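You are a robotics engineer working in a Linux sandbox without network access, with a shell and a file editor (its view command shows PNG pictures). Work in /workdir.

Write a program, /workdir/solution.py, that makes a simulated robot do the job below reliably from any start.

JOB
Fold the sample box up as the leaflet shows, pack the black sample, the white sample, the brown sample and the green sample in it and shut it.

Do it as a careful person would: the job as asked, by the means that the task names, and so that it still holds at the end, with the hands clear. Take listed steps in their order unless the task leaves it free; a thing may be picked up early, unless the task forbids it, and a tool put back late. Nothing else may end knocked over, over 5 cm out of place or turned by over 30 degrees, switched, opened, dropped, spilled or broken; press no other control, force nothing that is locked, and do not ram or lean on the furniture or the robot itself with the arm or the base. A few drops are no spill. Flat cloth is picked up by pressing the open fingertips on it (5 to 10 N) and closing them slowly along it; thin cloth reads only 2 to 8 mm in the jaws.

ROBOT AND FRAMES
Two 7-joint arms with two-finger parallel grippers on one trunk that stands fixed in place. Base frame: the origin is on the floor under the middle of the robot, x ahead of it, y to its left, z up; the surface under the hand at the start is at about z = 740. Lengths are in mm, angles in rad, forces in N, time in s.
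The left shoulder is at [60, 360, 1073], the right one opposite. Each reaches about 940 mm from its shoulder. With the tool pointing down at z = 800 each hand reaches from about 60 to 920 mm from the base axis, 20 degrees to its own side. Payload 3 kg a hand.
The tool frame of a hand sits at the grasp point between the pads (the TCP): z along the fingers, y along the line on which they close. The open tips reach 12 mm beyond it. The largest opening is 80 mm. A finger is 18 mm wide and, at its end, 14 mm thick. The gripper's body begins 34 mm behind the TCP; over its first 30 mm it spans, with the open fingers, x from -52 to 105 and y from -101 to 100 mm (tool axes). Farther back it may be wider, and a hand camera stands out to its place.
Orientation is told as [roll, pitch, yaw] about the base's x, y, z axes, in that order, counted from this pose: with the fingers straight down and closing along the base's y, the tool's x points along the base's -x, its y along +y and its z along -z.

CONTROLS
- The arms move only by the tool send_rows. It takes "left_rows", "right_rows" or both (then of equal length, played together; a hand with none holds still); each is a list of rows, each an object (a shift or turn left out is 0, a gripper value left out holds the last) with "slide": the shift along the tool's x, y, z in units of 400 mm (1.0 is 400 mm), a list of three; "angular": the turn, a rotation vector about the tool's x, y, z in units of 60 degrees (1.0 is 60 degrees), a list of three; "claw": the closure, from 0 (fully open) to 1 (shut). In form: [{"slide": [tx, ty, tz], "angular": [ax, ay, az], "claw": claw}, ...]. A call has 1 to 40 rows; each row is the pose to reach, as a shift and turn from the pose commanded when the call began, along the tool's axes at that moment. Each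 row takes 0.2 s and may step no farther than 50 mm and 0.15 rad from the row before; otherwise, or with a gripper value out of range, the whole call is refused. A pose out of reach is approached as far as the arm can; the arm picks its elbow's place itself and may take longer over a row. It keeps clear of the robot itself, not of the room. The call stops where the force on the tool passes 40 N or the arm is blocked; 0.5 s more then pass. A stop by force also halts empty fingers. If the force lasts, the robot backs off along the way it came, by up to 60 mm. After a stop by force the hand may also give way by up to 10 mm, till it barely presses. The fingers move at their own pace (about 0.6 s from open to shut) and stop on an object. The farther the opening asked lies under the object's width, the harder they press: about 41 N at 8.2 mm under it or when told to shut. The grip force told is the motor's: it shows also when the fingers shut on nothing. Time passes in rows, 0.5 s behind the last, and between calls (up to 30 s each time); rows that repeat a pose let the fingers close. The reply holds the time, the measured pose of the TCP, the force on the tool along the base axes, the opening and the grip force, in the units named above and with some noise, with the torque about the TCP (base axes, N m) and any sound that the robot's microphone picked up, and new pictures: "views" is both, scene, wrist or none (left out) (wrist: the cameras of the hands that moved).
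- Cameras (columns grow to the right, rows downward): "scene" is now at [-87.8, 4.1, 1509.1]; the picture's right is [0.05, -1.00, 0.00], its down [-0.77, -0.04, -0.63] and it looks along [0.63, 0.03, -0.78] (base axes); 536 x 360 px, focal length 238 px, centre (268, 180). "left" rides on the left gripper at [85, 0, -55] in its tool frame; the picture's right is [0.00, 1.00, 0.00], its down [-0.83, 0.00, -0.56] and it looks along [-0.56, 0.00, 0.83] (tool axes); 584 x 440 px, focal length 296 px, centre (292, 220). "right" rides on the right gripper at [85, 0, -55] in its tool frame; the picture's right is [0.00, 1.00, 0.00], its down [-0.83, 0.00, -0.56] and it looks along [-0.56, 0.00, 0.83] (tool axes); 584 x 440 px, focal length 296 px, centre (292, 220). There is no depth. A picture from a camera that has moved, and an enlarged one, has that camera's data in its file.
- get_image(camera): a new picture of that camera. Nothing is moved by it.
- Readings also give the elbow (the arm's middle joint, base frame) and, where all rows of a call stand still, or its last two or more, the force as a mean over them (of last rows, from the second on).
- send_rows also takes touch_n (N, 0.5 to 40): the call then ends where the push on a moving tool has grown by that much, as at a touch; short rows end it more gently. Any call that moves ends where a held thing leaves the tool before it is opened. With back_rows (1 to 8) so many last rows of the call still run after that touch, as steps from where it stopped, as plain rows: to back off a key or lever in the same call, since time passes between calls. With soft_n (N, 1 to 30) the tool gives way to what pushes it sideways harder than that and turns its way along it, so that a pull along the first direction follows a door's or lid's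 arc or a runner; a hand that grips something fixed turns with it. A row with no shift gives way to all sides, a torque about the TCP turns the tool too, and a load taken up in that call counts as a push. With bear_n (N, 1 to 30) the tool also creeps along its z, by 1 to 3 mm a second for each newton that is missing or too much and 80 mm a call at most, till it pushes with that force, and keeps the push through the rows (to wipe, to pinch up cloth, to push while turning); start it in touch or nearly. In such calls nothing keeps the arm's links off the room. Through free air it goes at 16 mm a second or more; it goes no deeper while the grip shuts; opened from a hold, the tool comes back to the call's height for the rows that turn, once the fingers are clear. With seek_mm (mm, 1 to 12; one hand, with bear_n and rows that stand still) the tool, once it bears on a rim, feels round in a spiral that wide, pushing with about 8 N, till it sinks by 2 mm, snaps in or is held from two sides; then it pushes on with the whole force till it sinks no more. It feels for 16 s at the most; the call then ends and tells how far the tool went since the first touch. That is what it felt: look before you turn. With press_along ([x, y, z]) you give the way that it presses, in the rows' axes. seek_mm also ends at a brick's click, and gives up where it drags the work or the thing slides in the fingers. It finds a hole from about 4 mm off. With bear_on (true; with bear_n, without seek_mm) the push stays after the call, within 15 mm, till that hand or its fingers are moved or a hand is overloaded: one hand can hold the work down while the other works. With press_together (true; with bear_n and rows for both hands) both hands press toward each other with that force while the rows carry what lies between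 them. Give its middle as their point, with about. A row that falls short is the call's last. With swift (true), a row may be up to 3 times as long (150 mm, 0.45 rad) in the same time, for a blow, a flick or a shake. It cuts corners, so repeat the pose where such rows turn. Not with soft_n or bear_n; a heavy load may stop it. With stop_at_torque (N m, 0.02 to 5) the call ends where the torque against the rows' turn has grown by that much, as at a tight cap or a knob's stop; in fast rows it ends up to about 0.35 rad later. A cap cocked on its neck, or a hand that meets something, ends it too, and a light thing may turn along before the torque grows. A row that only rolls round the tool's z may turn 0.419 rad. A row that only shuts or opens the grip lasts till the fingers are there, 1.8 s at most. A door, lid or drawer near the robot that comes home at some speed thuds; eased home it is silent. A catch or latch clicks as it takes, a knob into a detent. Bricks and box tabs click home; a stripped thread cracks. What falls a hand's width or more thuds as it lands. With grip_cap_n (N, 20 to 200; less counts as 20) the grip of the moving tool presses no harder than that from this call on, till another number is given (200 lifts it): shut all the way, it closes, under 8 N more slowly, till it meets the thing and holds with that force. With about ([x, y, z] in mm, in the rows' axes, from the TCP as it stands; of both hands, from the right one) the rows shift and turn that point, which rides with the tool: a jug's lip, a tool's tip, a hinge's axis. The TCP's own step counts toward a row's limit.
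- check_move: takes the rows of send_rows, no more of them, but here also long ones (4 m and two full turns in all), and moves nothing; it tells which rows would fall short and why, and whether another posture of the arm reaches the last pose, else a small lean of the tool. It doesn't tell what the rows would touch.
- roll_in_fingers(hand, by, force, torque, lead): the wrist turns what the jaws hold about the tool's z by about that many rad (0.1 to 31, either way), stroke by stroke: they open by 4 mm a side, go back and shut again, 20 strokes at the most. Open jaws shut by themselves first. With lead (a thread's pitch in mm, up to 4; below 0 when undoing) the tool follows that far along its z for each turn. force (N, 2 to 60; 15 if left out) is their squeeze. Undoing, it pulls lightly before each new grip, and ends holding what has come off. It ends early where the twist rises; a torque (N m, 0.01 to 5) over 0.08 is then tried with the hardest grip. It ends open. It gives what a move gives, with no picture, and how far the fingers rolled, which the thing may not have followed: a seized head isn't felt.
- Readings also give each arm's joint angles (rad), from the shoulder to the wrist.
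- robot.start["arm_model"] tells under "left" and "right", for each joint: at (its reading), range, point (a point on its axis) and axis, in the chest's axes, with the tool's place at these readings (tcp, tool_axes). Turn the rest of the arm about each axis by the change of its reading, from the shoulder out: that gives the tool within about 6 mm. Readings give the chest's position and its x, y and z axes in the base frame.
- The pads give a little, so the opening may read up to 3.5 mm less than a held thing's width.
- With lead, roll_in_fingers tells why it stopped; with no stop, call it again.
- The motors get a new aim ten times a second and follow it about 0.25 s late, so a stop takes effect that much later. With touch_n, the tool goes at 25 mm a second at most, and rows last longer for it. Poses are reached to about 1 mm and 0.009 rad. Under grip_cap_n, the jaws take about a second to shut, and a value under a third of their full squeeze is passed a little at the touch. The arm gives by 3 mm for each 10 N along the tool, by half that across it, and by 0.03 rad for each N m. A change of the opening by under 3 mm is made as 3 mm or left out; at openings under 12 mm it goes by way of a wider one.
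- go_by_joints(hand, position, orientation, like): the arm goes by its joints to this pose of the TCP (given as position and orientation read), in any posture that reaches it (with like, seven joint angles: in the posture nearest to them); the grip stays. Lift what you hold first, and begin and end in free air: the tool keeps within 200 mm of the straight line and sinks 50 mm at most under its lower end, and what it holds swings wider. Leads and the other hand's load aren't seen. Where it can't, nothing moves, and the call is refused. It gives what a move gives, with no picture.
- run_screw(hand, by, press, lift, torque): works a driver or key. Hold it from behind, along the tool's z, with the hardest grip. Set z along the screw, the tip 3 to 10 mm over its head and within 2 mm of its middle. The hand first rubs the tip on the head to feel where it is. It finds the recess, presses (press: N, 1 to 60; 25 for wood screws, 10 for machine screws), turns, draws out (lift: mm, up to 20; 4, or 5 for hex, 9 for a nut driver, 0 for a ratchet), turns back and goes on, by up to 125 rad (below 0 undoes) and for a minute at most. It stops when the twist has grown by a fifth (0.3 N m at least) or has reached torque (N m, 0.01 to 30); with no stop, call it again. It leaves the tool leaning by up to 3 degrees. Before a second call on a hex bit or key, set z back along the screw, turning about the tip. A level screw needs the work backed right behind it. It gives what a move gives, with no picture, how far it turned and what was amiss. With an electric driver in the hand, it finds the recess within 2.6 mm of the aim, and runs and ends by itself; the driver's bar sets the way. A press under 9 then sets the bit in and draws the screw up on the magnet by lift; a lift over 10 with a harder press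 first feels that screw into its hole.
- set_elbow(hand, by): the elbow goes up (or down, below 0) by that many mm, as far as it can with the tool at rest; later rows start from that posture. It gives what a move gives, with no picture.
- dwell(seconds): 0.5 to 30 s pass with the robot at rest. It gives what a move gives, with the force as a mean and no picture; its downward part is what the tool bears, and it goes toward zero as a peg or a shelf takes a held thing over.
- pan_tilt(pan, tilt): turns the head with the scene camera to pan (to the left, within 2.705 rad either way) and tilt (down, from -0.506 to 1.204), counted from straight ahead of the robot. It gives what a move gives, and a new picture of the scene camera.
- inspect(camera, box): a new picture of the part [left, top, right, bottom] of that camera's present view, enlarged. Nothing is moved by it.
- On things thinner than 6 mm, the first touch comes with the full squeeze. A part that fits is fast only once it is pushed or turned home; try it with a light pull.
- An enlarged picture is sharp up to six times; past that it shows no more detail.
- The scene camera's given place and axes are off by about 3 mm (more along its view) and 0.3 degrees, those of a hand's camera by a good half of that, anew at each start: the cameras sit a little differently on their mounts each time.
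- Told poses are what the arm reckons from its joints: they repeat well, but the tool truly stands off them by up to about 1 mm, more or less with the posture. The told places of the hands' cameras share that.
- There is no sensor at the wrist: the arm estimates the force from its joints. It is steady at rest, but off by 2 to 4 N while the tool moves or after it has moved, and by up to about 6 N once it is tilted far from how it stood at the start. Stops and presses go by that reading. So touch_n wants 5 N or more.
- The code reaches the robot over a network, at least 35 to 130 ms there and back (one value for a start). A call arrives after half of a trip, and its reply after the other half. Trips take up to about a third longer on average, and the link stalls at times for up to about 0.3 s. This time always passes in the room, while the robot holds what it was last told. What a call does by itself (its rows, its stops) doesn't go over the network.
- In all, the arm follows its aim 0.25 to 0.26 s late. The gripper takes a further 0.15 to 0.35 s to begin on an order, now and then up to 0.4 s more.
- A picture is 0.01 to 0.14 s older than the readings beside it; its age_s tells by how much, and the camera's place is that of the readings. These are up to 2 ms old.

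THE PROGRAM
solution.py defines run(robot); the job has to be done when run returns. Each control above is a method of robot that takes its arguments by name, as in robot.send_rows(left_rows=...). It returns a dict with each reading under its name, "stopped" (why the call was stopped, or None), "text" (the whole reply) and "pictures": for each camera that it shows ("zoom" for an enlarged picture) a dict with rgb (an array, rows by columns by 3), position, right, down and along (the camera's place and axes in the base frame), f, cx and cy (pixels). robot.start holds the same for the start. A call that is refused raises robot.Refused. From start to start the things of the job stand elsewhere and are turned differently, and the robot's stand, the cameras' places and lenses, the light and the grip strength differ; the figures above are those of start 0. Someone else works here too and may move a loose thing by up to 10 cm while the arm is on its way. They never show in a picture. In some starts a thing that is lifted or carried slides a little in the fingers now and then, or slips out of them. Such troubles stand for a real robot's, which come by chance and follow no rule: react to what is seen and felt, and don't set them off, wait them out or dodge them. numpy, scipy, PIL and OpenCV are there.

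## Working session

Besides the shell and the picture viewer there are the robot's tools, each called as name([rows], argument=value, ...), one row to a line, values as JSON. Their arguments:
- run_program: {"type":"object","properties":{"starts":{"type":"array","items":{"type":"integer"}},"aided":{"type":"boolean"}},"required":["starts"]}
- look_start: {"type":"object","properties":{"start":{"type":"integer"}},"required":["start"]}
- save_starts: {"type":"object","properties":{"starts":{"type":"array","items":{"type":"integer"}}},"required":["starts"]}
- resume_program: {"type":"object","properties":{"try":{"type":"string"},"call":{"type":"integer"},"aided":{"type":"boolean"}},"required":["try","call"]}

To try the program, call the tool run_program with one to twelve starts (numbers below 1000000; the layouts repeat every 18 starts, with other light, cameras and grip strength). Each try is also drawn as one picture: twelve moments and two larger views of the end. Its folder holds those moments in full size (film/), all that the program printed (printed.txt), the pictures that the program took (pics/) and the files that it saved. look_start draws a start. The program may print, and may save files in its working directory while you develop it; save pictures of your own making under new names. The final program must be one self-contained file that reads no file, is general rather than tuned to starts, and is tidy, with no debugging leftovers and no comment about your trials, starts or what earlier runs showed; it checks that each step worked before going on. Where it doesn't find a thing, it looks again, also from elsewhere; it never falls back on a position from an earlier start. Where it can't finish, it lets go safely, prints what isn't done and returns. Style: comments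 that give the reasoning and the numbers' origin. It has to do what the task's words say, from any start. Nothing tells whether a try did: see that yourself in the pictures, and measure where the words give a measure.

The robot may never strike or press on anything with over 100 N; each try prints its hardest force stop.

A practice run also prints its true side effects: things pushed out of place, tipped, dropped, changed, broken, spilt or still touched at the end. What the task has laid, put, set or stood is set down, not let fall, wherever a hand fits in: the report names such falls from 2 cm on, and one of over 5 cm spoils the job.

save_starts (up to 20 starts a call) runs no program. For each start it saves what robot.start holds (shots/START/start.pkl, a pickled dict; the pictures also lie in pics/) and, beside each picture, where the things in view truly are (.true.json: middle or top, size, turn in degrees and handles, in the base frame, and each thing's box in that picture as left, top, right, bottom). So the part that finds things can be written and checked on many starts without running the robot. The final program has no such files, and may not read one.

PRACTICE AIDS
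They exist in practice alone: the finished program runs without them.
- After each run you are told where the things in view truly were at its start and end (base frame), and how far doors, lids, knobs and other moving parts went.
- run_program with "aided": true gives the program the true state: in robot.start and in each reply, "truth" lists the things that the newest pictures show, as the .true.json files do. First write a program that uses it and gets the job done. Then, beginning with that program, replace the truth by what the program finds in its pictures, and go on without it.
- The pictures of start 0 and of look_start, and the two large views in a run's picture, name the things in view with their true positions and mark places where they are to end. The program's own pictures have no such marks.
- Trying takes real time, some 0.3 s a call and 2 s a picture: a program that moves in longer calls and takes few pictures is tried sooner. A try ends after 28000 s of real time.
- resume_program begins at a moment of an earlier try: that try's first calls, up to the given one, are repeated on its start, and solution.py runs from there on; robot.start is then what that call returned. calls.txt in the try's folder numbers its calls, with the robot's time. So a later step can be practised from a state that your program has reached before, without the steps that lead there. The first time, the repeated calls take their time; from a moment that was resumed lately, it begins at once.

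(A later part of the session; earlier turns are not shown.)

```bash
cd /workdir/fin; sed -n 421,830p f6_job.py; cat tail.py; cat mk.py ed.py lg.sh sh.sh
```

```text
        self.come({hand: grip})
        self.lower(hand, grip)
        self.go(hand, [grip._replace(gap=0)], hold=2, grip_cap_n=20)
        self.arms.move({hand: [Frame(*place).pose(grip._replace(gap=None)) for place in way]},
                       step=14, turn=0.07)
        self.eyes.box = Frame(*way[-1])
        self.go(hand, [grip], hold=2, grip_cap_n=200)

    # ----------------------------------------------------------------- single creases

    def crease_step(self, name, worker, rim, pin, peak, seconds, aim, leeway):
        """Card bent to `peak` and held for some seconds keeps about 0.62 of the bend beyond its
        first 10 degrees.  It is to rest at `aim`, and is bent again while it lacks over `leeway`."""
        def work():
            self.come({worker: rim.at(rim.length - 20, 8), -worker: pin})
            self.pin(-worker, pin)
            bend_to = peak
            for _ in range(3):
                if self.eyes.angles[name] < 12:
                    self.raise_rim(worker, rim)
                else:
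                    self.lower(worker, rim.at(rim.length + 7, 4))
                self.bend(worker, rim, bend_to, seconds)
                # The hand's camera, 145 up, is to see the panel aslant, not edge on.
                self.go(worker, [rim.at(145 / math.tan(math.radians(90 if aim < 75 else 63)) - FINGER,
                                        HOVER - TIP)])
                self.eyes.angles[name] = aim
                self.eyes.look(hands=[worker], scan=[name], loose=children(name))
                lack = aim - self.eyes.angles[name]
                if lack <= leeway:
                    return
                if lack < 15:
                    bend_to = min(bend_to + lack / 0.62, 172)
            if lack > 2 * leeway:
                raise Trouble(f"it stands at {self.eyes.angles[name]:.0f} degrees")

        rests = [tuple(pin.point), tuple(rim.at(rim.length - 20, 0).point)]
        return Step(name, work, {worker: rim.extremes(), -worker: [pin]}, rests, [name])

    def side_step(self, side, worker, v):
        # Roughly upright will do; bent much farther, the side would crease its ears backward.
        rim = Rim((side * 101.3, v), (side, 0), 42, (0, -1, 0))
        return self.crease_step(f"{NAME[side]} side", worker, rim,
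                                pin_pose(-side * 78, 20, (-side, 0, 0)), 146, 10, 85, 16)

    def flap_step(self, worker):
        # Past square, so that it clears the front wall when the lid comes down.
        rim = Rim((worker * 50, 277.3), (0, 1), 35.2, (worker, 0, 0))
        return self.crease_step("flap", worker, rim,
                                pin_pose(-worker * 70, 170, (-worker, 0, 0)), 168, 20, 102, 4)

    def wing_step(self, side):
        # Well short of square: only the wings' spring against the sides keeps the lid shut.
        rim = Rim((side * 97.3, 185), (side, 0), 35.2, (0, -1, 0))
        return self.crease_step(f"{NAME[side]} wing", side, rim,
                                pin_pose(-side * 78, 240, (-side, 0, 0)), 102, 4, 57, 9)

    def seat(self, side, rim, newtons):
        """Feel the card's top, then press the fingertip against the cut edge from the side, a
        hair above the table.  Corrects the rim; returns the reach and height that were asked."""
        length = rim.length

        def felt():
            return rim.of(self.where(side))

        self.lower(side, rim.at(length - 20, 7))
        self.go(side, [rim.at(length - 20, 1)], step=1)
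        rim.hinge[2] += felt()[1] - CARD
        height = 1.2
        self.go(side, [rim.at(length - 20, 7), rim.at(length + 10, 7), rim.at(length + 10, 3),
                       rim.at(length + 8, height)], step=12)
        for reach in (length + 5, length + 2):
            height += 0.7 * (0.9 - felt()[1])
            self.go(side, [rim.at(reach, height)])
        height += 0.7 * (0.9 - felt()[1])
        idle, reach = self.arms.force(side), length - 2.5
        for _ in range(5):
            self.go(side, [rim.at(reach, height)], step=3, hold=1)
            push = (self.arms.force(side) - idle) @ self.eyes.box.axes @ rim.out
            if push > newtons - 1.5:
                break
            reach -= min(2.5, (newtons - push) / 3)     # the arm gives 1 mm for 3 N
        if push < 3:
            raise Trouble("the card's edge was not felt")
        shift = felt()[0] - length
        rim.hinge += shift * rim.out
        return reach - shift, height

    def raise_rim(self, side, rim):
        """No finger gets under flat card, but friction on the cut edge carries it up along its
        arc.  Let down from 42 degrees it stays some 10 mm up, and the fingertip goes below it."""
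        reach, height = self.seat(side, rim, 8.5)
        length = rim.length

        def on_arc(angle, radius):
            return rim.at(*(radius * ray(angle) + (0, height - 0.7)))

        self.go(side, [on_arc(angle, reach) for angle in range(6, 43, 6)], step=5)
        self.go(side, [on_arc(32, reach + 1), on_arc(22, length + 0.5), on_arc(14, length + 3),
                       rim.at(length + 6, 8), rim.at(length + 6, 3)], step=8)
        rim.hinge += 0.5 * rim.out

    def bend(self, side, rim, peak, seconds):
        length = rim.length
        way = [rim.at((length - np.interp(angle, (16, 50), (2.5, 0))) * cos(angle),
                      max(3, length * sin(angle) - 7)) for angle in range(16, 73, 7)]
        way += [rim.on_back(angle) for angle in np.linspace(90, peak, 7)]
        self.go(side, way, step=5)
        # The crease's spring holds the hand a few mm short.
        self.go(side, [way[-1]._replace(point=way[-1].point + self.lag(side))])
        self.arms.wait(seconds)
        self.go(side, [rim.on_back(angle) for angle in np.linspace(peak, 60, 6)]
                + [rim.at(length, length - 9), rim.at(length, 60)], step=14)

    # ----------------------------------------------------------------- ears

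    def ears_step(self, side):
        wall = f"{NAME[side]} side"
        ears = {1: f"{NAME[side]} back ear", -1: f"{NAME[side]} front ear"}
        pin = pin_pose(-side * 80, 10, (-side, 0, 0))
        outward = tool_axes((side, 0, 0))

        def look():
            self.lift(side)
            self.go(side, [Pose(vec(side * 110, 0, 130), outward)])
            self.eyes.look(hands=[side], scan=[wall, *ears.values()])

        def work():
            self.come({side: ear_pose(side, 1, -22), -side: pin})
            self.pin(-side, pin)
            peaks = dict.fromkeys(ears, 156)
            for _ in range(3):
                # An ear under 81 degrees would stop the wall that rises behind it.
                lacking = [end for end in ears if self.eyes.angles[ears[end]] < 82]
                for end in lacking:
                    self.bend_ear(side, end, min(self.eyes.angles[ears[end]], -8) - 14, peaks[end])
                    self.eyes.angles[ears[end]] = 88
                    peaks[end] += 5
                if lacking:
                    look()
                if self.eyes.angles[wall] < 81:
                    self.right_up(side)
                    look()
                if min(self.eyes.angles[name] for name in (wall, *ears.values())) >= 81:
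                    return
            if min(self.eyes.angles[name] for name in (wall, *ears.values())) < 75:
                raise Trouble("they do not stay in")

        poses = [ear_pose(side, end, angle) for end in ears for angle in (-22, 80, 160)]
        poses.append(Pose(vec(side * 135, -30, 45), outward))
        return Step(f"{NAME[side]} ears", work, {side: poses, -side: [pin]},
                    [tuple(pin.point), (side * 100, 0, 0)], [wall, *ears.values()])

    def bend_ear(self, side, end, start, peak):
        self.lower(side, ear_pose(side, end, start))
        self.go_freely(side, [ear_pose(side, end, angle) for angle in np.linspace(start, peak, 13)], 15)
        self.arms.wait(8)
        self.go(side, [ear_pose(side, end, angle) for angle in np.linspace(peak, 60, 5)], step=15)

    def right_up(self, side):
        """Bending the ears drags their side outward; push it back a little past upright."""
        def pose(u):
            return Pose(vec(side * u, -30, 45), tool_axes((side, 0, 0)), 0)

        self.lower(side, pose(135))
        self.go(side, [pose(120), pose(108.5), pose(108.5), pose(122)], step=5)

    # ----------------------------------------------------------------- the double front wall

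    def front_step(self, worker):
        # The fingers stay between the two tabs, which begin at 38.
        rim = Rim((worker * 24, -81.5), (0, -1), 90.8, (worker, 0, 0), 32)
        away = vec(-worker * sin(35), cos(35), 0)
        pin = pin_pose(-worker * 58, 42, away)
        # Once it need not press any more, the other hand leans away to let the wrist pass.
        guard = pin._replace(axes=tool_axes(away, -sin(7) * away - cos(7) * UP))

        def work():
            self.come({worker: rim.at(rim.length + 7, 8), -worker: pin})
            self.pin(-worker, pin)
            self.roll_front(worker, rim)
            self.lock_front(worker, rim, guard)

        poses = [rim.at(rim.length + 10, 1), rim.at(rim.length - 20, 1), rim.at(55, 48),
                 wall_pose(rim, (2.5, 26), 35, -16, 32), wall_pose(rim, (2.2, 21.5), 0, -18, 37),
                 wall_pose(rim, (2, 12), -8, -5, 10)]
        # The pinning arm passes the working one only with the box turned toward it.
        return Step("front wall", work, {worker: poses, -worker: [pin] * 5 + [guard]},
                    [(worker * 24, -150, 0)], ["front wall", "wall top"],
                    (-92, -60) if worker == RIGHT else (-120, -88))

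    def roll_front(self, worker, rim):
        """Roll the front wall up and the inner wall over and down, with the open hand.  The back
        of the inner finger lifts and pushes; then the pad of the outer one stands against the
        front wall while the inner one rakes the inner wall down."""
        gap = rim.gap

        def pushing(where, lean=0):
            return wall_pose(rim, where, lean, FINGER + gap / 2, gap)

        def astride(where, lean, opening=gap):
            return wall_pose(rim, where, lean, -opening / 2, opening)

        def push(poses, hold=0):
            self.go_freely(worker, poses, newtons=16, hold=hold)

        angles = self.eyes.angles
        if wall_end(angles["front wall"], angles["wall top"] + angles["inner wall"], 41)[1] > 13:
            self.lower(worker, pushing((98, 8)))
        else:
            reach, height = self.seat(worker, rim, 7)
            rise = vec(0, height - 0.7)
            push([pushing(reach * ray(angle) + rise) for angle in range(3, 37, 3)])
            self.go(worker, [pushing(87.6 * ray(angle) + rise) for angle in (28, 20, 14)]
                    + [pushing((98, 15)), pushing((98, 8))], step=8)
        # Pushed from below its raised edge, the strip buckles at the wall's top first.
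        push([pushing((93, 8))] + [pushing(wall_end(wall, rest, 41) - (1.5, 5)) for wall, rest in (
            (8, 5), (13, 14), (17, 25), (18, 36), (18, 48), (18, 60), (18, 72))]
             + [pushing(wall_end(wall, 72, 36), wall - 18) for wall in (26, 34, 42, 50)]
             + [pushing(wall_end(wall, 72, 35), 35) for wall in (58, 66, 73)])
        # The box may have crept under that push, and the fingers must now find the wall to 2 mm.
        self.eyes.angles.update({"front wall": 73, "wall top": 60, "inner wall": 12})
        with contextlib.suppress(Trouble):
            self.eyes.look(hands=[-worker], within=[0])
        push([astride(where, 35) for where in ((8, 40), (5, 39), (2.5, 38), (2.5, 32), (2.5, 26))])
        push([astride((2.2, 20), 30, 28)], 2)
        push([astride((2.2, 19), 20, 31)], 1)
        push([astride((2.2, 19.5), 10, 34), astride((2.2, 21.5), 0, 37)], 1)
        for opening, z in ((33, 16.8), (29, 13.5), (25, 12.2)):
            push([astride((2.2, z), 0, opening)], 2)

    def lock_front(self, worker, rim, guard):
        """Squeeze the two walls together till the tabs click into the floor.  The tabs drag on
        the floor, so the hand rocks to walk them along, and the other hand only keeps the floor
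        from lifting."""
        floor = self.where(-worker)[2]
        self.arms.ease_off()
        self.go(-worker, [guard._replace(point=vec(*guard.point[:2], floor + 2))], step=4)
        clicks = self.arms.clicks

        def rock(lean):
            opening = self.arms.opening(worker)
            opening = max(opening - 2, 10) if opening > 12 else opening
            self.go(worker, [wall_pose(rim, (2, 12), lean, -opening / 2, 0)], turn=0.04, grip_cap_n=200)

        for _ in range(8):
            for lean in (4, 8, 4, 0):
                rock(lean)
            if self.arms.opening(worker) < 12:
                for lean in (-4, -8, -4, 0):
                    rock(lean)
            if self.arms.clicks - clicks >= 2:
                break
        opening = self.arms.opening(worker)
        self.go(worker, [wall_pose(rim, (2, 12), 0, -opening / 2, 30)], hold=3)
        self.lift(worker, 110)
        if self.arms.clicks == clicks:
            raise Trouble("the tabs did not click")
        self.eyes.angles.update({"front wall": 90, "wall top": 80, "inner wall": 99,
                                 "left front ear": 90, "right front ear": 90})
        self.eyes.look(hands=[worker], loose=["left side", "right side", "front wall"])

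    # ----------------------------------------------------------------- packing

    def pack_step(self, colour):
        # A full box is heavy to slide by one wall, so it is only packed where it can be shut too.
        return Step(f"{colour} sample", lambda: self.pack(colour),
                    {RIGHT: [slot_pose(other, 17) for other in COLOURS]}, then=self.shut_step())

    def holds_sample(self, side):
        squeeze = self.arms.reading(side, "finger_force")
        return abs(self.arms.opening(side) - SAMPLE[1]) < 5 and squeeze > 8

    def pack(self, colour):
        grip = self.pick_up(colour)
        try:
            self.put_in(colour)
        except Trouble:
            if self.holds_sample(RIGHT):
                self.lift(RIGHT, CARRY)
                self.arms.move({RIGHT: [raised(grip, TABLE + CARRY)]}, step=30, holding=True)
                self.set_down(RIGHT, grip, grip.point[2] - 3, 62)
            raise

    def pick_up(self, colour):
        arms, sample = self.arms, self.eyes.around.samples.get(colour)
        for _ in range(4):
            if not sample:
                raise Trouble("it is not to be seen")
            # High enough for the head to see the sample under the hand.
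            arms.move({RIGHT: [raised(grip_pose(colour, sample, 62), TABLE + 150)]})
            seen, sample = sample, self.eyes.close_look_at(colour, sample)
            if sample and np.linalg.norm(sample.origin - seen.origin) < 8:
                break
        else:
            raise Trouble("it does not lie still")
        grip = grip_pose(colour, sample, 62)
        arms.move({RIGHT: [raised(grip, TABLE + 62)]}, step=30)
        if arms.move({RIGHT: [grip]}, step=5, touch_n=10):
            raise Trouble("the fingers met something beside it")
        arms.move({RIGHT: [grip._replace(gap=0)]}, hold=2, grip_cap_n=200)
        if not self.holds_sample(RIGHT):
            arms.move({RIGHT: [grip._replace(gap=70)]}, hold=2)
            raise Trouble("the fingers did not close on its sides")
        return grip._replace(gap=None)

    def put_in(self, colour):
        arms, eyes = self.arms, self.eyes
        arms.move({RIGHT: [raised(arms.aim[RIGHT], TABLE + CARRY)]}, step=15, holding=True)
        for _ in range(3):
            box = eyes.box
            self.go(RIGHT, [slot_pose(colour, CARRY)], step=30, holding=True)
            eyes.look()
            if eyes.box.distance(box) < 10:
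                break
        # Down to just over the other samples, and on with the arm's lag taken out.
        if self.go(RIGHT, [slot_pose(colour, CARRY - 6), slot_pose(colour, 42)], step=5, touch_n=6,
                   holding=True) or not self.holds_sample(RIGHT):
            raise Trouble("it did not go down between the walls")
        slot = slot_pose(colour, 38)
        slot = eyes.box.pose(slot._replace(point=slot.point + self.lag(RIGHT) * (1, 1, 0)))
        floor = TABLE + CARD + GRIP_HEIGHT
        arms.move({RIGHT: [slot, slot._replace(point=vec(*slot.point[:2], floor - 4))]}, step=4,
                  touch_n=6, holding=True)
        if arms.pose(RIGHT).point[2] > floor + 11 or not self.holds_sample(RIGHT):
            raise Trouble("it did not go down to the floor")
        self.finished.add(f"{colour} sample")
        arms.move({RIGHT: [arms.aim[RIGHT]._replace(gap=SAMPLE[1] + 4.5)]}, hold=2)

    def set_down(self, side, pose, lowest, gap):
        """Lower what the hand holds under this pose until it rests, and open the fingers."""
        down = Pose(vec(*pose.point[:2], lowest), pose.axes)
        self.arms.move({side: [down]}, step=4, touch_n=6, holding=True)
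        self.arms.move({side: [self.arms.aim[side]._replace(gap=gap)]}, hold=2)

    # ----------------------------------------------------------------- shutting

    def shut_step(self):
        hands = {side: [wing_pose(side, *state) for state in
                        ((0, 0, 128), (20, 4, 94), (45, 9, 94), (87, 30, 94), (87, 60, 125))]
                 for side in SIDES}
        hands[LEFT] += [aside_pose(LEFT), lid_top_pose(50), lid_top_pose(90), LID_VIEW]
        hands[RIGHT].append(aside_pose(RIGHT))
        return Step("lid", self.shut, hands, FLOOR_CORNERS, ["back wall", "lid"])

    def carry(self, states, **options):
        return self.go_both({side: [wing_pose(side, *state) for state in states] for side in SIDES},
                            **options)

    def shut(self):
        """Both hands squeeze the wings in and carry the lid over by them, so that the wings go
        down inside the sides.  The back wall rises first; the lid's own crease follows by a fifth."""
        angles = self.eyes.angles
        wide = 107 + 35 * cos(min(angles["left wing"], angles["right wing"]))
        self.come({side: wing_pose(side, 0, 0, wide) for side in SIDES})
        self.go_both({side: [raised(wing_pose(side, 0, 0, wide), 62)] for side in SIDES}, step=30)
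        if self.carry([(0, 0, wide)], step=5, touch_n=12):
            raise Trouble("a hand met something beside the wings")
        self.carry([(0, 0, 94)], step=4)
        self.carry([(wall, wall / 5, 94) for wall in np.linspace(4, 85, 19)]
                   + [(87, lid, 94) for lid in np.linspace(20, 48, 6)], step=10)
        if self.carry([(87, lid, 94) for lid in np.linspace(53, 78, 6)], step=8, touch_n=10):
            raise Trouble("a wing did not go in")
        self.carry([(87, 78, 96), (87, 76, 110), (87, 60, 125)], step=6)
        self.press_lid()
        self.check_lid()

    def press_lid(self):
        self.go_both({side: [aside_pose(side)] for side in SIDES})
        self.go(LEFT, [lid_top_pose(50)])
        self.go(LEFT, [lid_top_pose(60), lid_top_pose(72)], step=5)
        self.go(LEFT, [lid_top_pose(81), lid_top_pose(90), lid_top_pose(92)], step=5, touch_n=10)
        if self.where(LEFT)[2] > lid_top_pose(87).point[2]:
            # The flap stands on the front wall: ease off and push it in.
            self.go(LEFT, [lid_top_pose(72)], step=5)
            self.go(RIGHT, [flap_push_pose(-130, 100), flap_push_pose(-100, 64)])
            self.go(RIGHT, [flap_push_pose(-69, 64)], step=5, touch_n=8)
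            self.go(LEFT, [lid_top_pose(81)], step=5, touch_n=10)
            self.go(RIGHT, [flap_push_pose(-100, 80), flap_push_pose(-130, 110)])
            self.go(LEFT, [lid_top_pose(90), lid_top_pose(92)], step=5, touch_n=12)
            if self.where(LEFT)[2] > lid_top_pose(87).point[2]:
                raise Trouble("it does not go down")
        self.arms.wait(10)      # the creases lose some of their spring
        self.lift(LEFT, 130)

    def check_lid(self):
        """Look from the side whether the lid has stayed down."""
        self.eyes.angles.update({"back wall": 90, "lid": 90, "left wing": 90, "right wing": 90})
        self.go(LEFT, [LID_VIEW])
        self.arms.wait(5)
        self.eyes.look(hands=[LEFT], scan=["lid"], loose=["back wall"])
        if self.eyes.angles["back wall"] + self.eyes.angles["lid"] < 174:
            raise Trouble("it does not stay shut")


def run(robot):
    job = Job(robot)
    try:
        job.get_ready()
        job.do()
    except (Trouble, robot.Refused) as trouble:
        left = [name for name in ALL_STEPS if name not in job.finished]
        print(f"Stopped: {trouble}.  Not done: {', '.join(left)}.")
        try:
            job.let_go()
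            job.park()
        except (Trouble, robot.Refused) as further:
            print("The hands could not be parked:", further)


# ======================================================= development harness
import pickle, base64, time, traceback, json
LOG=open('log.txt','w',buffering=1)
JL=open('joints.txt','w',buffering=1)
def f0(a,n=0): return '('+','.join(f'{float(x):.{n}f}' for x in np.ravel(a))+')'
def L(*a): print(*a,file=LOG)
class Proxy:
    def __init__(s,r,n0=0):
        s.r=r; s.start=r.start; s.Refused=r.Refused; s.n=n0; s.truth={}; s.job=None; s.t=0; s.np=0; s.samples=[]; s.head=None
    def __getattr__(s,name):
        def call(**k):
            try: rep=getattr(s.r,name)(**k)
            except s.r.Refused as e:
                L('  REFUSED',name,str(e)[:300]); raise
            if name=='check_move': s.n+=1; return rep
            s.n+=1; s.t=rep.get('t',s.t)
            s.np+=len(rep.get('pictures') or {})
            T=rep.get('truth'); T=T.get('things') if isinstance(T,dict) else T
            if T and name in('inspect','get_image','pan_tilt'):
                for t in T:
                    if t['name']!='sample': s.truth[t['name']]=t
                s.samples=[t for t in T if t['name']=='sample']
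            if name in('send_rows','dwell','go_by_joints','set_elbow'):
                JL.write('%d %s %s\n'%(s.n,f0(rep['left_joint angles'],3),f0(rep['right_joint angles'],3)))
                o={a:b for a,b in k.items() if not a.endswith('_rows') and a not in('like','position','orientation')}
                hs=[h for h in('left','right') if h+'_rows' in k or name!='send_rows']; ph=[NAME[q] for q in (s.job.arms.pressing if s.job else ()) if NAME[q] not in hs]
                B=s.job.eyes.box if s.job else None
                d=' '.join('%s%s F%s w%.1f'%(h[0].upper(),f0(B.to_own(rep[h+'_position']) if B else rep[h+'_position'],1),f0(np.array(rep[h+'_ft_force'])@B.axes if B else rep[h+'_ft_force']),rep[h+'_gripper_width']) for h in hs)
                d+=''.join(' pin%.0f'%rep[h+'_ft_force'][2] for h in ph)
                n=len(k.get('left_rows') or k.get('right_rows') or [])
                extra=[l for l in rep['text'].splitlines() if l.startswith('heard') or 'reach' in l or 'short' in l]
                L('  #%d %.0f'%(s.n,s.t),name[:5],n or '',o or '',d,('STOP '+rep['stopped'][:110]) if rep['stopped'] else '',' '.join(extra)[:200])
            return rep
        return call
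TN={n:'sample box '+n.replace('wing','lid wing').replace('flap','lid flap') for n in PANELS}
def short(n): return ''.join(w[0] for w in n.split()) if ' ' in n else n
def instrument(job,P):
    E=job.eyes; look=E.look; g=globals(); fit=g['fit_box']; last={}
    def fit2(*a,**k):
        r=fit(*a,**k); last.setdefault('s',[]).append(r[2]); return r
    g['fit_box']=fit2
    def cmp():
        t=P.truth.get('sample box'); s=''
        if t: s='err '+f0(np.r_[E.box.place[:2]-t['centre'][:2],wrap(E.box.yaw-t['yaw'])],1)
        A=[]
        for n in PANELS:
            tr=P.truth.get(TN[n],{}).get('now')
            if abs(E.angles[n])>3 or (tr and abs(tr)>3): A.append('%s %.0f'%(short(n),E.angles[n])+('/%.0f'%tr if tr is not None else ''))
        return f0(E.box.place,1)+' '+s+' '+', '.join(A)
    def look2(*a,**k):
        last['s']=[]; t=time.process_time()
        try: return look(*a,**k)
        finally: L(' LOOK #%d p%d'%(P.n,P.np),'share',f0(last['s'][1::2],2),cmp(),'cpu %.1f'%(time.process_time()-t))
    E.look=look2
    la=E.look_around
    def la2(c):
        t=time.process_time(); la(c); A=E.around; lf=P.truth.get('box leaflet')
        d=[min((np.hypot(*(v.place[:2]-q['centre'][:2])) for q in getattr(P,'samples',[])),default=-1) for v in A.samples.values()]
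        L(' AROUND p%d leaflet'%P.np,f0(A.leaflet.place),f0(np.r_[lf['centre'][:2],lf['yaw']]) if lf else '','board',f0(A.board.place),'edge',f0(A.edge.place),'samples',' '.join(k[:2]+f0(v.place) for k,v in A.samples.items()),f0(d),'cpu %.1f'%(time.process_time()-t))
    E.look_around=la2
    cal=job.calibrate
    def cal2():
        last['s']=[]; r=cal(); L(' CALIB',r,f0(last['s'][-1:],2),cmp(),{k:f0(v,2) for k,v in E.errors.items()}); return r
    job.calibrate=cal2
    mr=job.make_room
    def mr2():
        save(job,P); st=mr(); L('STEP #%d t=%.0f'%(P.n,P.t),st.name,[NAME[h] for h in st.hands],'room %.0f'%job.room_at(st,E.box),'elbows',f0(job.arms.reading(LEFT,'elbow')),f0(job.arms.reading(RIGHT,'elbow')))
        if st.name==UNTIL: raise SystemExit
        return st
    job.make_room=mr2
    so=E.around.strike_off
    def so2(st,b): L('STRIKE #%d'%P.n,st.name,[NAME[h] for h in st.hands],f0(b.place)); so(st,b)
    E.around.strike_off=so2
    dr=job.drag
    def dr2(hand,grip,way):
        L('DRAG #%d'%P.n,NAME[hand],f0(grip.point),f0(way[0]),'->',f0(way[-1])); dr(hand,grip,way)
    job.drag=dr2
    pr=print
    def print2(*a,**k):
        if 'file' not in k: pr('PRINT #%d'%P.n,*a,file=LOG)
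        pr(*a,**k)
    g['print']=print2
def fr(f): return None if f is None else (*f.place,f.origin[2]-TABLE)
def save(job,P):
    E=job.eyes; A=E.around
    d=dict(box=fr(E.box),angles=E.angles,errors={k:list(v) for k,v in E.errors.items()},wood=list(E.wood),edge=fr(A.edge),leaflet=fr(A.leaflet),board=fr(A.board),samples={k:fr(v) for k,v in A.samples.items()},finished=sorted(job.finished),elbows={k:list(v) for k,v in job.elbows.items()},head=P.head,n=P.n)
    json.dump(d,open('state_%d.json'%P.n,'w'),default=float)
def restore(job,d):
    E=job.eyes; A=E.around
    E.box=Frame(*d['box']); E.angles=d['angles']; E.wood=np.array(d['wood']); job.finished=set(d['finished'])
    for k,v in d['errors'].items(): E.errors[k][:]=v
    A.edge,A.leaflet,A.board=(Frame(*d[k]) for k in('edge','leaflet','board')); A.samples={k:Frame(*v) for k,v in d['samples'].items()}
    job.elbows={int(k):np.array(v) for k,v in d['elbows'].items()}
    E.turn_head(*d['head'])
def run(robot):
    P=Proxy(robot,STATE['n'] if STATE else 0); job=Job(P); P.job=job; instrument(job,P); t0=time.time()
    th=job.eyes.turn_head
    def th2(*a): P.head=a; th(*a)
    job.eyes.turn_head=th2
    try:
        if STATE: restore(job,STATE)
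        else: job.get_ready()
        CUSTOM(job,P)
    except SystemExit: pass
    except Trouble as e: L('PRINT stopped',e)
    except Exception:
        L(traceback.format_exc()); print(traceback.format_exc()[-400:])
    L('END #%d t=%.0f real=%.0f'%(P.n,P.t,time.time()-t0),sorted(job.finished))
def CUSTOM(job,P): job.do()
#!/usr/bin/env python3
# mk.py [final] [until=name] [state=path] [extra=file]
import sys,os,json
o=dict(a.split('=',1) if '=' in a else (a,1) for a in sys.argv[1:])
src=''.join(open('/workdir/fin/'+f).read() for f in sorted(os.listdir('/workdir/fin')) if f[0]=='f' and f[1].isdigit() and f.endswith('.py'))
if 'final' not in o:
    src+=open('/workdir/fin/tail.py').read()+'UNTIL=%r\nSTATE=%r\n'%(o.get('until'),json.load(open(o['state'])) if 'state' in o else None)
    if 'extra' in o: src+=open(o['extra']).read()
compile(src,'s','exec'); open('/workdir/solution.py','w').write(src); print(len(src.splitlines()),'lines')
def sub(f,a,b,n=1):
    s=open(f).read(); assert s.count(a)>=1,(f,a)
    if n==1: assert s.count(a)==1,(f,a,s.count(a))
    open(f,'w').write(s.replace(a,b))
def between(f,a,b,new):
    s=open(f).read(); i=s.index(a); j=s.index(b,i); open(f,'w').write(s[:i]+new+s[j:])
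C,M,V,P,O,J='f1_core.py f2_model.py f3_vision.py f4_plan.py f5_poses.py f6_job.py'.split()
#!/bin/bash
# lg.sh run  -> summary of all starts
for d in /workdir/runs/$1_start*; do echo "== $d"; grep -E "${2:-^(STEP|DRAG|STRIKE|PRINT|END|Trace|  File|[A-Za-z]*Error)}" $d/log.txt | sed 's/ elbows.*//' | cut -c1-${3:-200}; done
#!/bin/bash
# sh.sh run start from to [width]
awk -v a=$3 -v b=$4 '{ if (match($0,/#[0-9]+/)) n=substr($0,RSTART+1,RLENGTH-1)+0; if (n>=a && n<=b) print }' /workdir/runs/$1_start$2/log.txt | sed -e 's/ (the readings are.*//' -e 's/; the commanded pose.*//' -e 's/stopped in //' -e 's/the force on the tool //' -e 's/ approached as far as the arm can: row [0-9]*//' -e "s/'//g" -e 's/send_ //' -e 's/ elbows.*//' -e 's/ cpu.*//' | cut -c1-${5:-190}
```

```bash
cd /workdir/fin; ls /workdir/runs | tail -12; ./sh.sh 066 25 205 330 170
```

```text
064_start12
064_start2
064_start3
065_start18
065_start19
065_start23
065_start25
065_start27
065_start29
065_start30
065_start35
066_start25
 LOOK #207 p2 share (0.94) (571.8,191.8,-81.2) err (0.8,-2.2,-0.2) ls 84/85, lfe 87/86, lbe 88/87, rs 82, rfe 89, rbe 90
 AROUND p4 leaflet (815,610,-88) (812,616,-88) board (553,-73,124) edge (385,100,0) samples bl(648,-6,127) wh(585,-52,121) br(521,-96,123) gr(457,-141,130) (2,3,3,3)
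STEP #210 t=401 front wall [right, left] room 32
  #211 409 24  L(-58.1,40.8,90.4) F(-2,1,-2) w0.0 R(24.6,-211.3,88.6) F(2,-0,2) w31.8  
 LOOK #214 p7 share (0.74) (572.4,192.2,-81.1) err (1.4,-1.8,-0.1) ls 84/85, lfe 87/86, lbe 88/87, rs 82/83, rfe 89/89, rbe 90/88
  #215 410 2  L(-58.1,41.6,62.8) F(-1,-0,1) w0.0  
  #216 412 9 {touch_n: 12} L(-58.0,41.2,21.3) F(-2,-1,0) w0.0  
  #217 414 7  L(-58.1,41.1,15.1) F(-2,-1,6) w0.0  
  #218 416 7 {bear_n: 28, bear_on: True} L(-57.9,41.3,14.9) F(-6,-7,28) w0.0  
  #219 418 3  R(24.1,-184.9,60.7) F(2,1,3) w31.8 pin28  
  #220 420 9 {touch_n: 12} R(24.9,-185.1,17.8) F(1,-1,2) w31.8 pin28  
  #221 422 6  R(23.8,-184.8,15.1) F(5,-5,9) w31.5 pin27  
  #222 424 6  R(24.6,-213.0,12.3) F(-0,-1,2) w31.8 pin28  
  #223 425 1  R(24.6,-210.2,13.0) F(1,-3,2) w31.8 pin28  
  #224 425 1  R(24.2,-206.7,12.8) F(1,-2,2) w31.8 pin27  
  #225 427 3  R(24.2,-202.9,13.0) F(2,-4,1) w31.5 pin27  
  #226 428 2  R(24.2,-202.4,12.9) F(3,-7,3) w31.1 pin27  
  #227 429 2  R(24.6,-202.1,13.2) F(4,-8,4) w30.8 pin27  
  #228 432 12 {touch_n: 16} R(24.8,-185.8,61.7) F(1,-7,-1) w31.1 pin26  
  #229 434 9  R(24.5,-212.0,19.2) F(1,0,2) w31.8 pin29  
  #230 442 35 {touch_n: 16} R(24.2,-95.1,60.9) F(1,-1,-2) w31.8 pin28  
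 LOOK #232 p9 share (0.94) (575.9,191.5,-81.3) err (1.9,-1.5,-0.3) fw 73/6, wt 60/23, iw 12/-1, ls 84/85, lfe 87/86, lbe 88/87, rs 82/83, rfe 89/89, rbe 90/88
  #233 445 9 {touch_n: 16} R(24.4,-80.0,43.9) F(-1,1,2) w31.8 pin28  
  #234 446 4 {touch_n: 16} R(24.8,-79.3,36.1) F(-1,0,3) w28.0 pin28  
  #235 448 3 {touch_n: 16} R(24.3,-74.8,33.7) F(0,-1,-1) w31.1 pin28  
  #236 449 5 {touch_n: 16} R(25.3,-66.8,32.1) F(-0,-1,-1) w37.1 pin28  
  #237 451 4 {touch_n: 16} R(24.5,-69.0,27.0) F(1,-2,1) w32.9 pin28  
  #238 452 3 {touch_n: 16} R(24.9,-71.1,23.6) F(-0,2,3) w29.0 pin28  
  #239 453 3 {touch_n: 16} R(25.0,-72.6,23.0) F(0,-1,0) w24.8 pin28  
  #240 455 4  L(-59.5,37.2,25.3) F(-1,2,1) w0.0  
  #241 456 3  L(-57.2,42.3,17.4) F(-1,2,1) w0.0  
  #242 457 2 {grip_cap_n: 200} R(24.1,-73.9,22.8) F(1,-1,2) w0.0  
  #243 458 2 {grip_cap_n: 200} R(24.9,-86.7,22.7) F(-0,0,0) w0.0  
  #244 459 2 {grip_cap_n: 200} R(24.7,-86.1,22.4) F(-0,1,3) w0.0  
  #245 460 2 {grip_cap_n: 200} R(24.8,-85.1,22.2) F(0,-2,3) w0.0  
  #246 461 2 {grip_cap_n: 200} R(24.6,-84.3,22.9) F(1,-1,-0) w0.0  
  #247 462 2 {grip_cap_n: 200} R(24.7,-83.6,22.2) F(1,-1,1) w0.0  
  #248 464 2 {grip_cap_n: 200} R(24.7,-83.6,23.1) F(-1,-1,-0) w0.0  
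  #249 465 2 {grip_cap_n: 200} R(25.1,-85.2,22.7) F(2,-1,0) w0.0  
  #250 466 2 {grip_cap_n: 200} R(24.5,-85.7,22.7) F(-0,-2,-1) w0.0  
  #251 467 2 {grip_cap_n: 200} R(25.6,-86.6,22.4) F(1,1,-0) w0.0  
  #252 468 2 {grip_cap_n: 200} R(24.3,-86.3,22.1) F(0,-1,2) w0.0  
  #253 469 2 {grip_cap_n: 200} R(24.9,-85.2,22.6) F(1,-1,2) w0.0  
  #254 470 2 {grip_cap_n: 200} R(24.4,-85.1,22.6) F(1,2,2) w0.0  
  #255 471 2 {grip_cap_n: 200} R(23.7,-84.6,22.5) F(3,0,1) w0.0  
  #256 472 2 {grip_cap_n: 200} R(24.3,-84.8,22.7) F(1,0,2) w0.0  
  #257 473 2 {grip_cap_n: 200} R(24.7,-86.0,23.0) F(1,-1,1) w0.0  
  #258 474 2 {grip_cap_n: 200} R(24.3,-86.4,22.9) F(2,-1,1) w0.0  
  #259 475 2 {grip_cap_n: 200} R(24.3,-86.9,23.1) F(-0,-0,1) w0.0  
  #260 476 2 {grip_cap_n: 200} R(23.9,-86.8,23.7) F(-0,-0,-1) w0.0  
  #261 477 2 {grip_cap_n: 200} R(24.3,-85.4,23.0) F(0,-2,2) w0.0  
  #262 478 2 {grip_cap_n: 200} R(24.4,-85.1,22.9) F(2,0,2) w0.0  
  #263 479 2 {grip_cap_n: 200} R(24.1,-84.5,22.8) F(-1,-1,0) w0.0  
  #264 480 2 {grip_cap_n: 200} R(24.8,-84.8,23.3) F(0,-1,-1) w0.0  
  #265 481 2 {grip_cap_n: 200} R(23.9,-86.4,22.9) F(-0,0,2) w0.0  
  #266 482 2 {grip_cap_n: 200} R(24.7,-86.1,23.5) F(-0,-1,2) w0.0  
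  #267 483 2 {grip_cap_n: 200} R(25.0,-87.2,23.0) F(1,1,1) w0.0  
  #268 484 2 {grip_cap_n: 200} R(24.4,-86.5,23.1) F(2,0,2) w0.0  
  #269 485 2 {grip_cap_n: 200} R(25.0,-86.1,23.7) F(0,-1,2) w0.0  
  #270 486 2 {grip_cap_n: 200} R(24.5,-84.3,23.6) F(1,-2,1) w0.0  
  #271 487 2 {grip_cap_n: 200} R(24.8,-84.3,23.1) F(1,-0,2) w0.0  
  #272 488 2 {grip_cap_n: 200} R(24.6,-84.6,23.8) F(0,1,0) w0.0  
  #273 489 2 {grip_cap_n: 200} R(24.3,-85.9,22.8) F(0,-1,3) w0.0  
  #274 490 2 {grip_cap_n: 200} R(24.3,-86.4,23.3) F(1,-2,2) w0.0  
  #275 491 2 {grip_cap_n: 200} R(24.9,-87.3,23.0) F(1,0,2) w0.0  
  #276 492 2 {grip_cap_n: 200} R(24.5,-86.2,23.0) F(-1,-0,1) w0.0  
  #277 493 2 {grip_cap_n: 200} R(24.3,-85.5,23.2) F(1,0,1) w0.0  
  #278 494 2 {grip_cap_n: 200} R(24.1,-84.9,23.4) F(-1,-3,-1) w0.0  
  #279 495 2 {grip_cap_n: 200} R(23.7,-84.6,23.5) F(0,-2,1) w0.0  
  #280 496 2 {grip_cap_n: 200} R(25.2,-84.4,23.9) F(1,-3,-0) w0.0  
  #281 497 2 {grip_cap_n: 200} R(24.1,-86.1,23.6) F(2,-1,1) w0.0  
  #282 498 2 {grip_cap_n: 200} R(24.7,-85.8,24.0) F(-0,-2,1) w0.0  
  #283 499 2 {grip_cap_n: 200} R(24.5,-87.2,23.4) F(2,1,2) w0.0  
  #284 500 2 {grip_cap_n: 200} R(23.7,-86.7,23.6) F(1,1,2) w0.0  
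  #285 501 2 {grip_cap_n: 200} R(24.2,-86.3,23.4) F(0,-0,-0) w0.0  
  #286 502 2 {grip_cap_n: 200} R(24.0,-84.9,24.1) F(1,-1,1) w0.0  
  #287 503 2 {grip_cap_n: 200} R(24.2,-84.5,23.6) F(1,1,2) w0.0  
  #288 504 2 {grip_cap_n: 200} R(24.5,-85.2,24.0) F(2,1,1) w0.0  
  #289 505 2 {grip_cap_n: 200} R(24.5,-85.2,23.7) F(2,-1,0) w0.0  
  #290 506 2 {grip_cap_n: 200} R(24.4,-86.6,24.0) F(-1,-1,-0) w0.0  
  #291 507 2 {grip_cap_n: 200} R(24.6,-87.1,24.2) F(-0,1,1) w0.0  
  #292 508 2 {grip_cap_n: 200} R(24.3,-86.6,23.9) F(-1,1,2) w0.0  
  #293 510 2 {grip_cap_n: 200} R(24.9,-85.4,23.8) F(1,-1,0) w0.0  
  #294 510 2 {grip_cap_n: 200} R(23.5,-85.0,24.4) F(1,-1,-0) w0.0  
  #295 512 2 {grip_cap_n: 200} R(24.2,-84.2,24.0) F(1,-0,1) w0.0  
  #296 512 2 {grip_cap_n: 200} R(24.1,-84.5,24.1) F(1,-1,0) w0.0  
  #297 514 2 {grip_cap_n: 200} R(23.8,-86.6,23.7) F(3,-0,3) w0.0  
  #298 514 2 {grip_cap_n: 200} R(24.3,-86.7,24.0) F(3,-1,1) w0.0  
  #299 516 2 {grip_cap_n: 200} R(25.2,-87.0,23.9) F(1,-1,2) w0.0  
  #300 516 2 {grip_cap_n: 200} R(24.4,-86.6,23.9) F(2,-1,2) w0.0  
  #301 518 2 {grip_cap_n: 200} R(24.3,-85.5,23.8) F(2,1,-0) w0.0  
  #302 518 2 {grip_cap_n: 200} R(24.6,-84.5,24.4) F(-0,1,1) w0.0  
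  #303 520 2 {grip_cap_n: 200} R(24.3,-84.5,24.0) F(-1,-1,1) w0.0  
  #304 520 2 {grip_cap_n: 200} R(24.8,-84.7,24.7) F(-2,-1,2) w0.0  
  #305 522 2 {grip_cap_n: 200} R(24.3,-85.9,24.3) F(-0,-0,-0) w0.0  
  #306 524 4  R(24.2,-86.0,24.3) F(-0,-1,-0) w30.1  
  #307 525 5  R(23.8,-85.6,110.2) F(1,-1,0) w30.1  
PRINT #307 Trouble with the front wall: the tabs did not click
  #308 527 4  L(-58.0,42.0,89.7) F(0,0,2) w0.0  
  #309 528 26  L(-85.1,-25.8,113.5) F(-2,2,-0) w0.0 R(24.6,-84.7,109.9) F(3,0,3) w30.1 STOP row 4 (right hand): passed its limit at 46 N
  #310 532 15  L(-390.6,-118.2,189.8) F(-0,2,0) w0.0  
  #311 537 22  R(715.3,-288.8,190.2) F(-2,-0,1) w0.0  
  #312 540 go_by  {hand: right} L(-390.4,-118.8,189.4) F(-2,-0,1) w0.0 R(715.8,-288.5,189.6) F(1,-0,1) w0.0  
 LOOK #313 p10 share (0.95) (572.8,191.2,-81.2) err (0.8,-1.8,-0.2) fw 2/4, wt 121/18, iw 12/-1, ls 84/85, lfe 87/86, lbe 88/87, rs 82/83, rfe 89/89, rbe 90/88
 AROUND p12 leaflet (815,610,-88) (812,616,-88) board (553,-73,124) edge (385,100,0) samples bl(648,-6,127) wh(585,-52,121) br(521,-96,123) gr(457,-141,130) (2,3,3,4)
STEP #316 t=540 front wall [right, left] room 32
  #317 547 24  L(-57.4,41.2,89.7) F(-0,-0,-1) w0.0 R(24.0,-207.7,89.0) F(-0,0,1) w31.8  
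 LOOK #328 p23 share (0.50,0.12,0.11) (572.8,191.2,-81.2) err (0.8,-1.8,-0.2) fw 2/4, wt 121/18, iw 12/-1, ls 84/85, lfe 87/86, lbe 88/87, rs 82/83, rfe 89/89, rbe 90/88
PRINT #328 Trouble with the front wall: the box is not to be seen in the shape that it should have
  #329 556 24  L(-390.5,-114.8,189.3) F(-1,1,-0) w0.0 R(715.9,-284.3,190.7) F(0,-2,2) w0.0  
 LOOK #330 p24 share (0.96) (572.9,191.2,-81.1) err (0.9,-1.8,-0.1) fw 5/4, wt 2/18, iw 12/-1, ls 84/85, lfe 87/86, lbe 88/87, rs 82/83, rfe 89/89, rbe 90/88
 AROUND p26 leaflet (815,612,-87) (812,616,-88) board (549,-69,126) edge (385,100,0) samples bl(648,-6,127) wh(585,-52,121) br(520,-96,123) gr(457,-141,131) (2,3,3,4)
```

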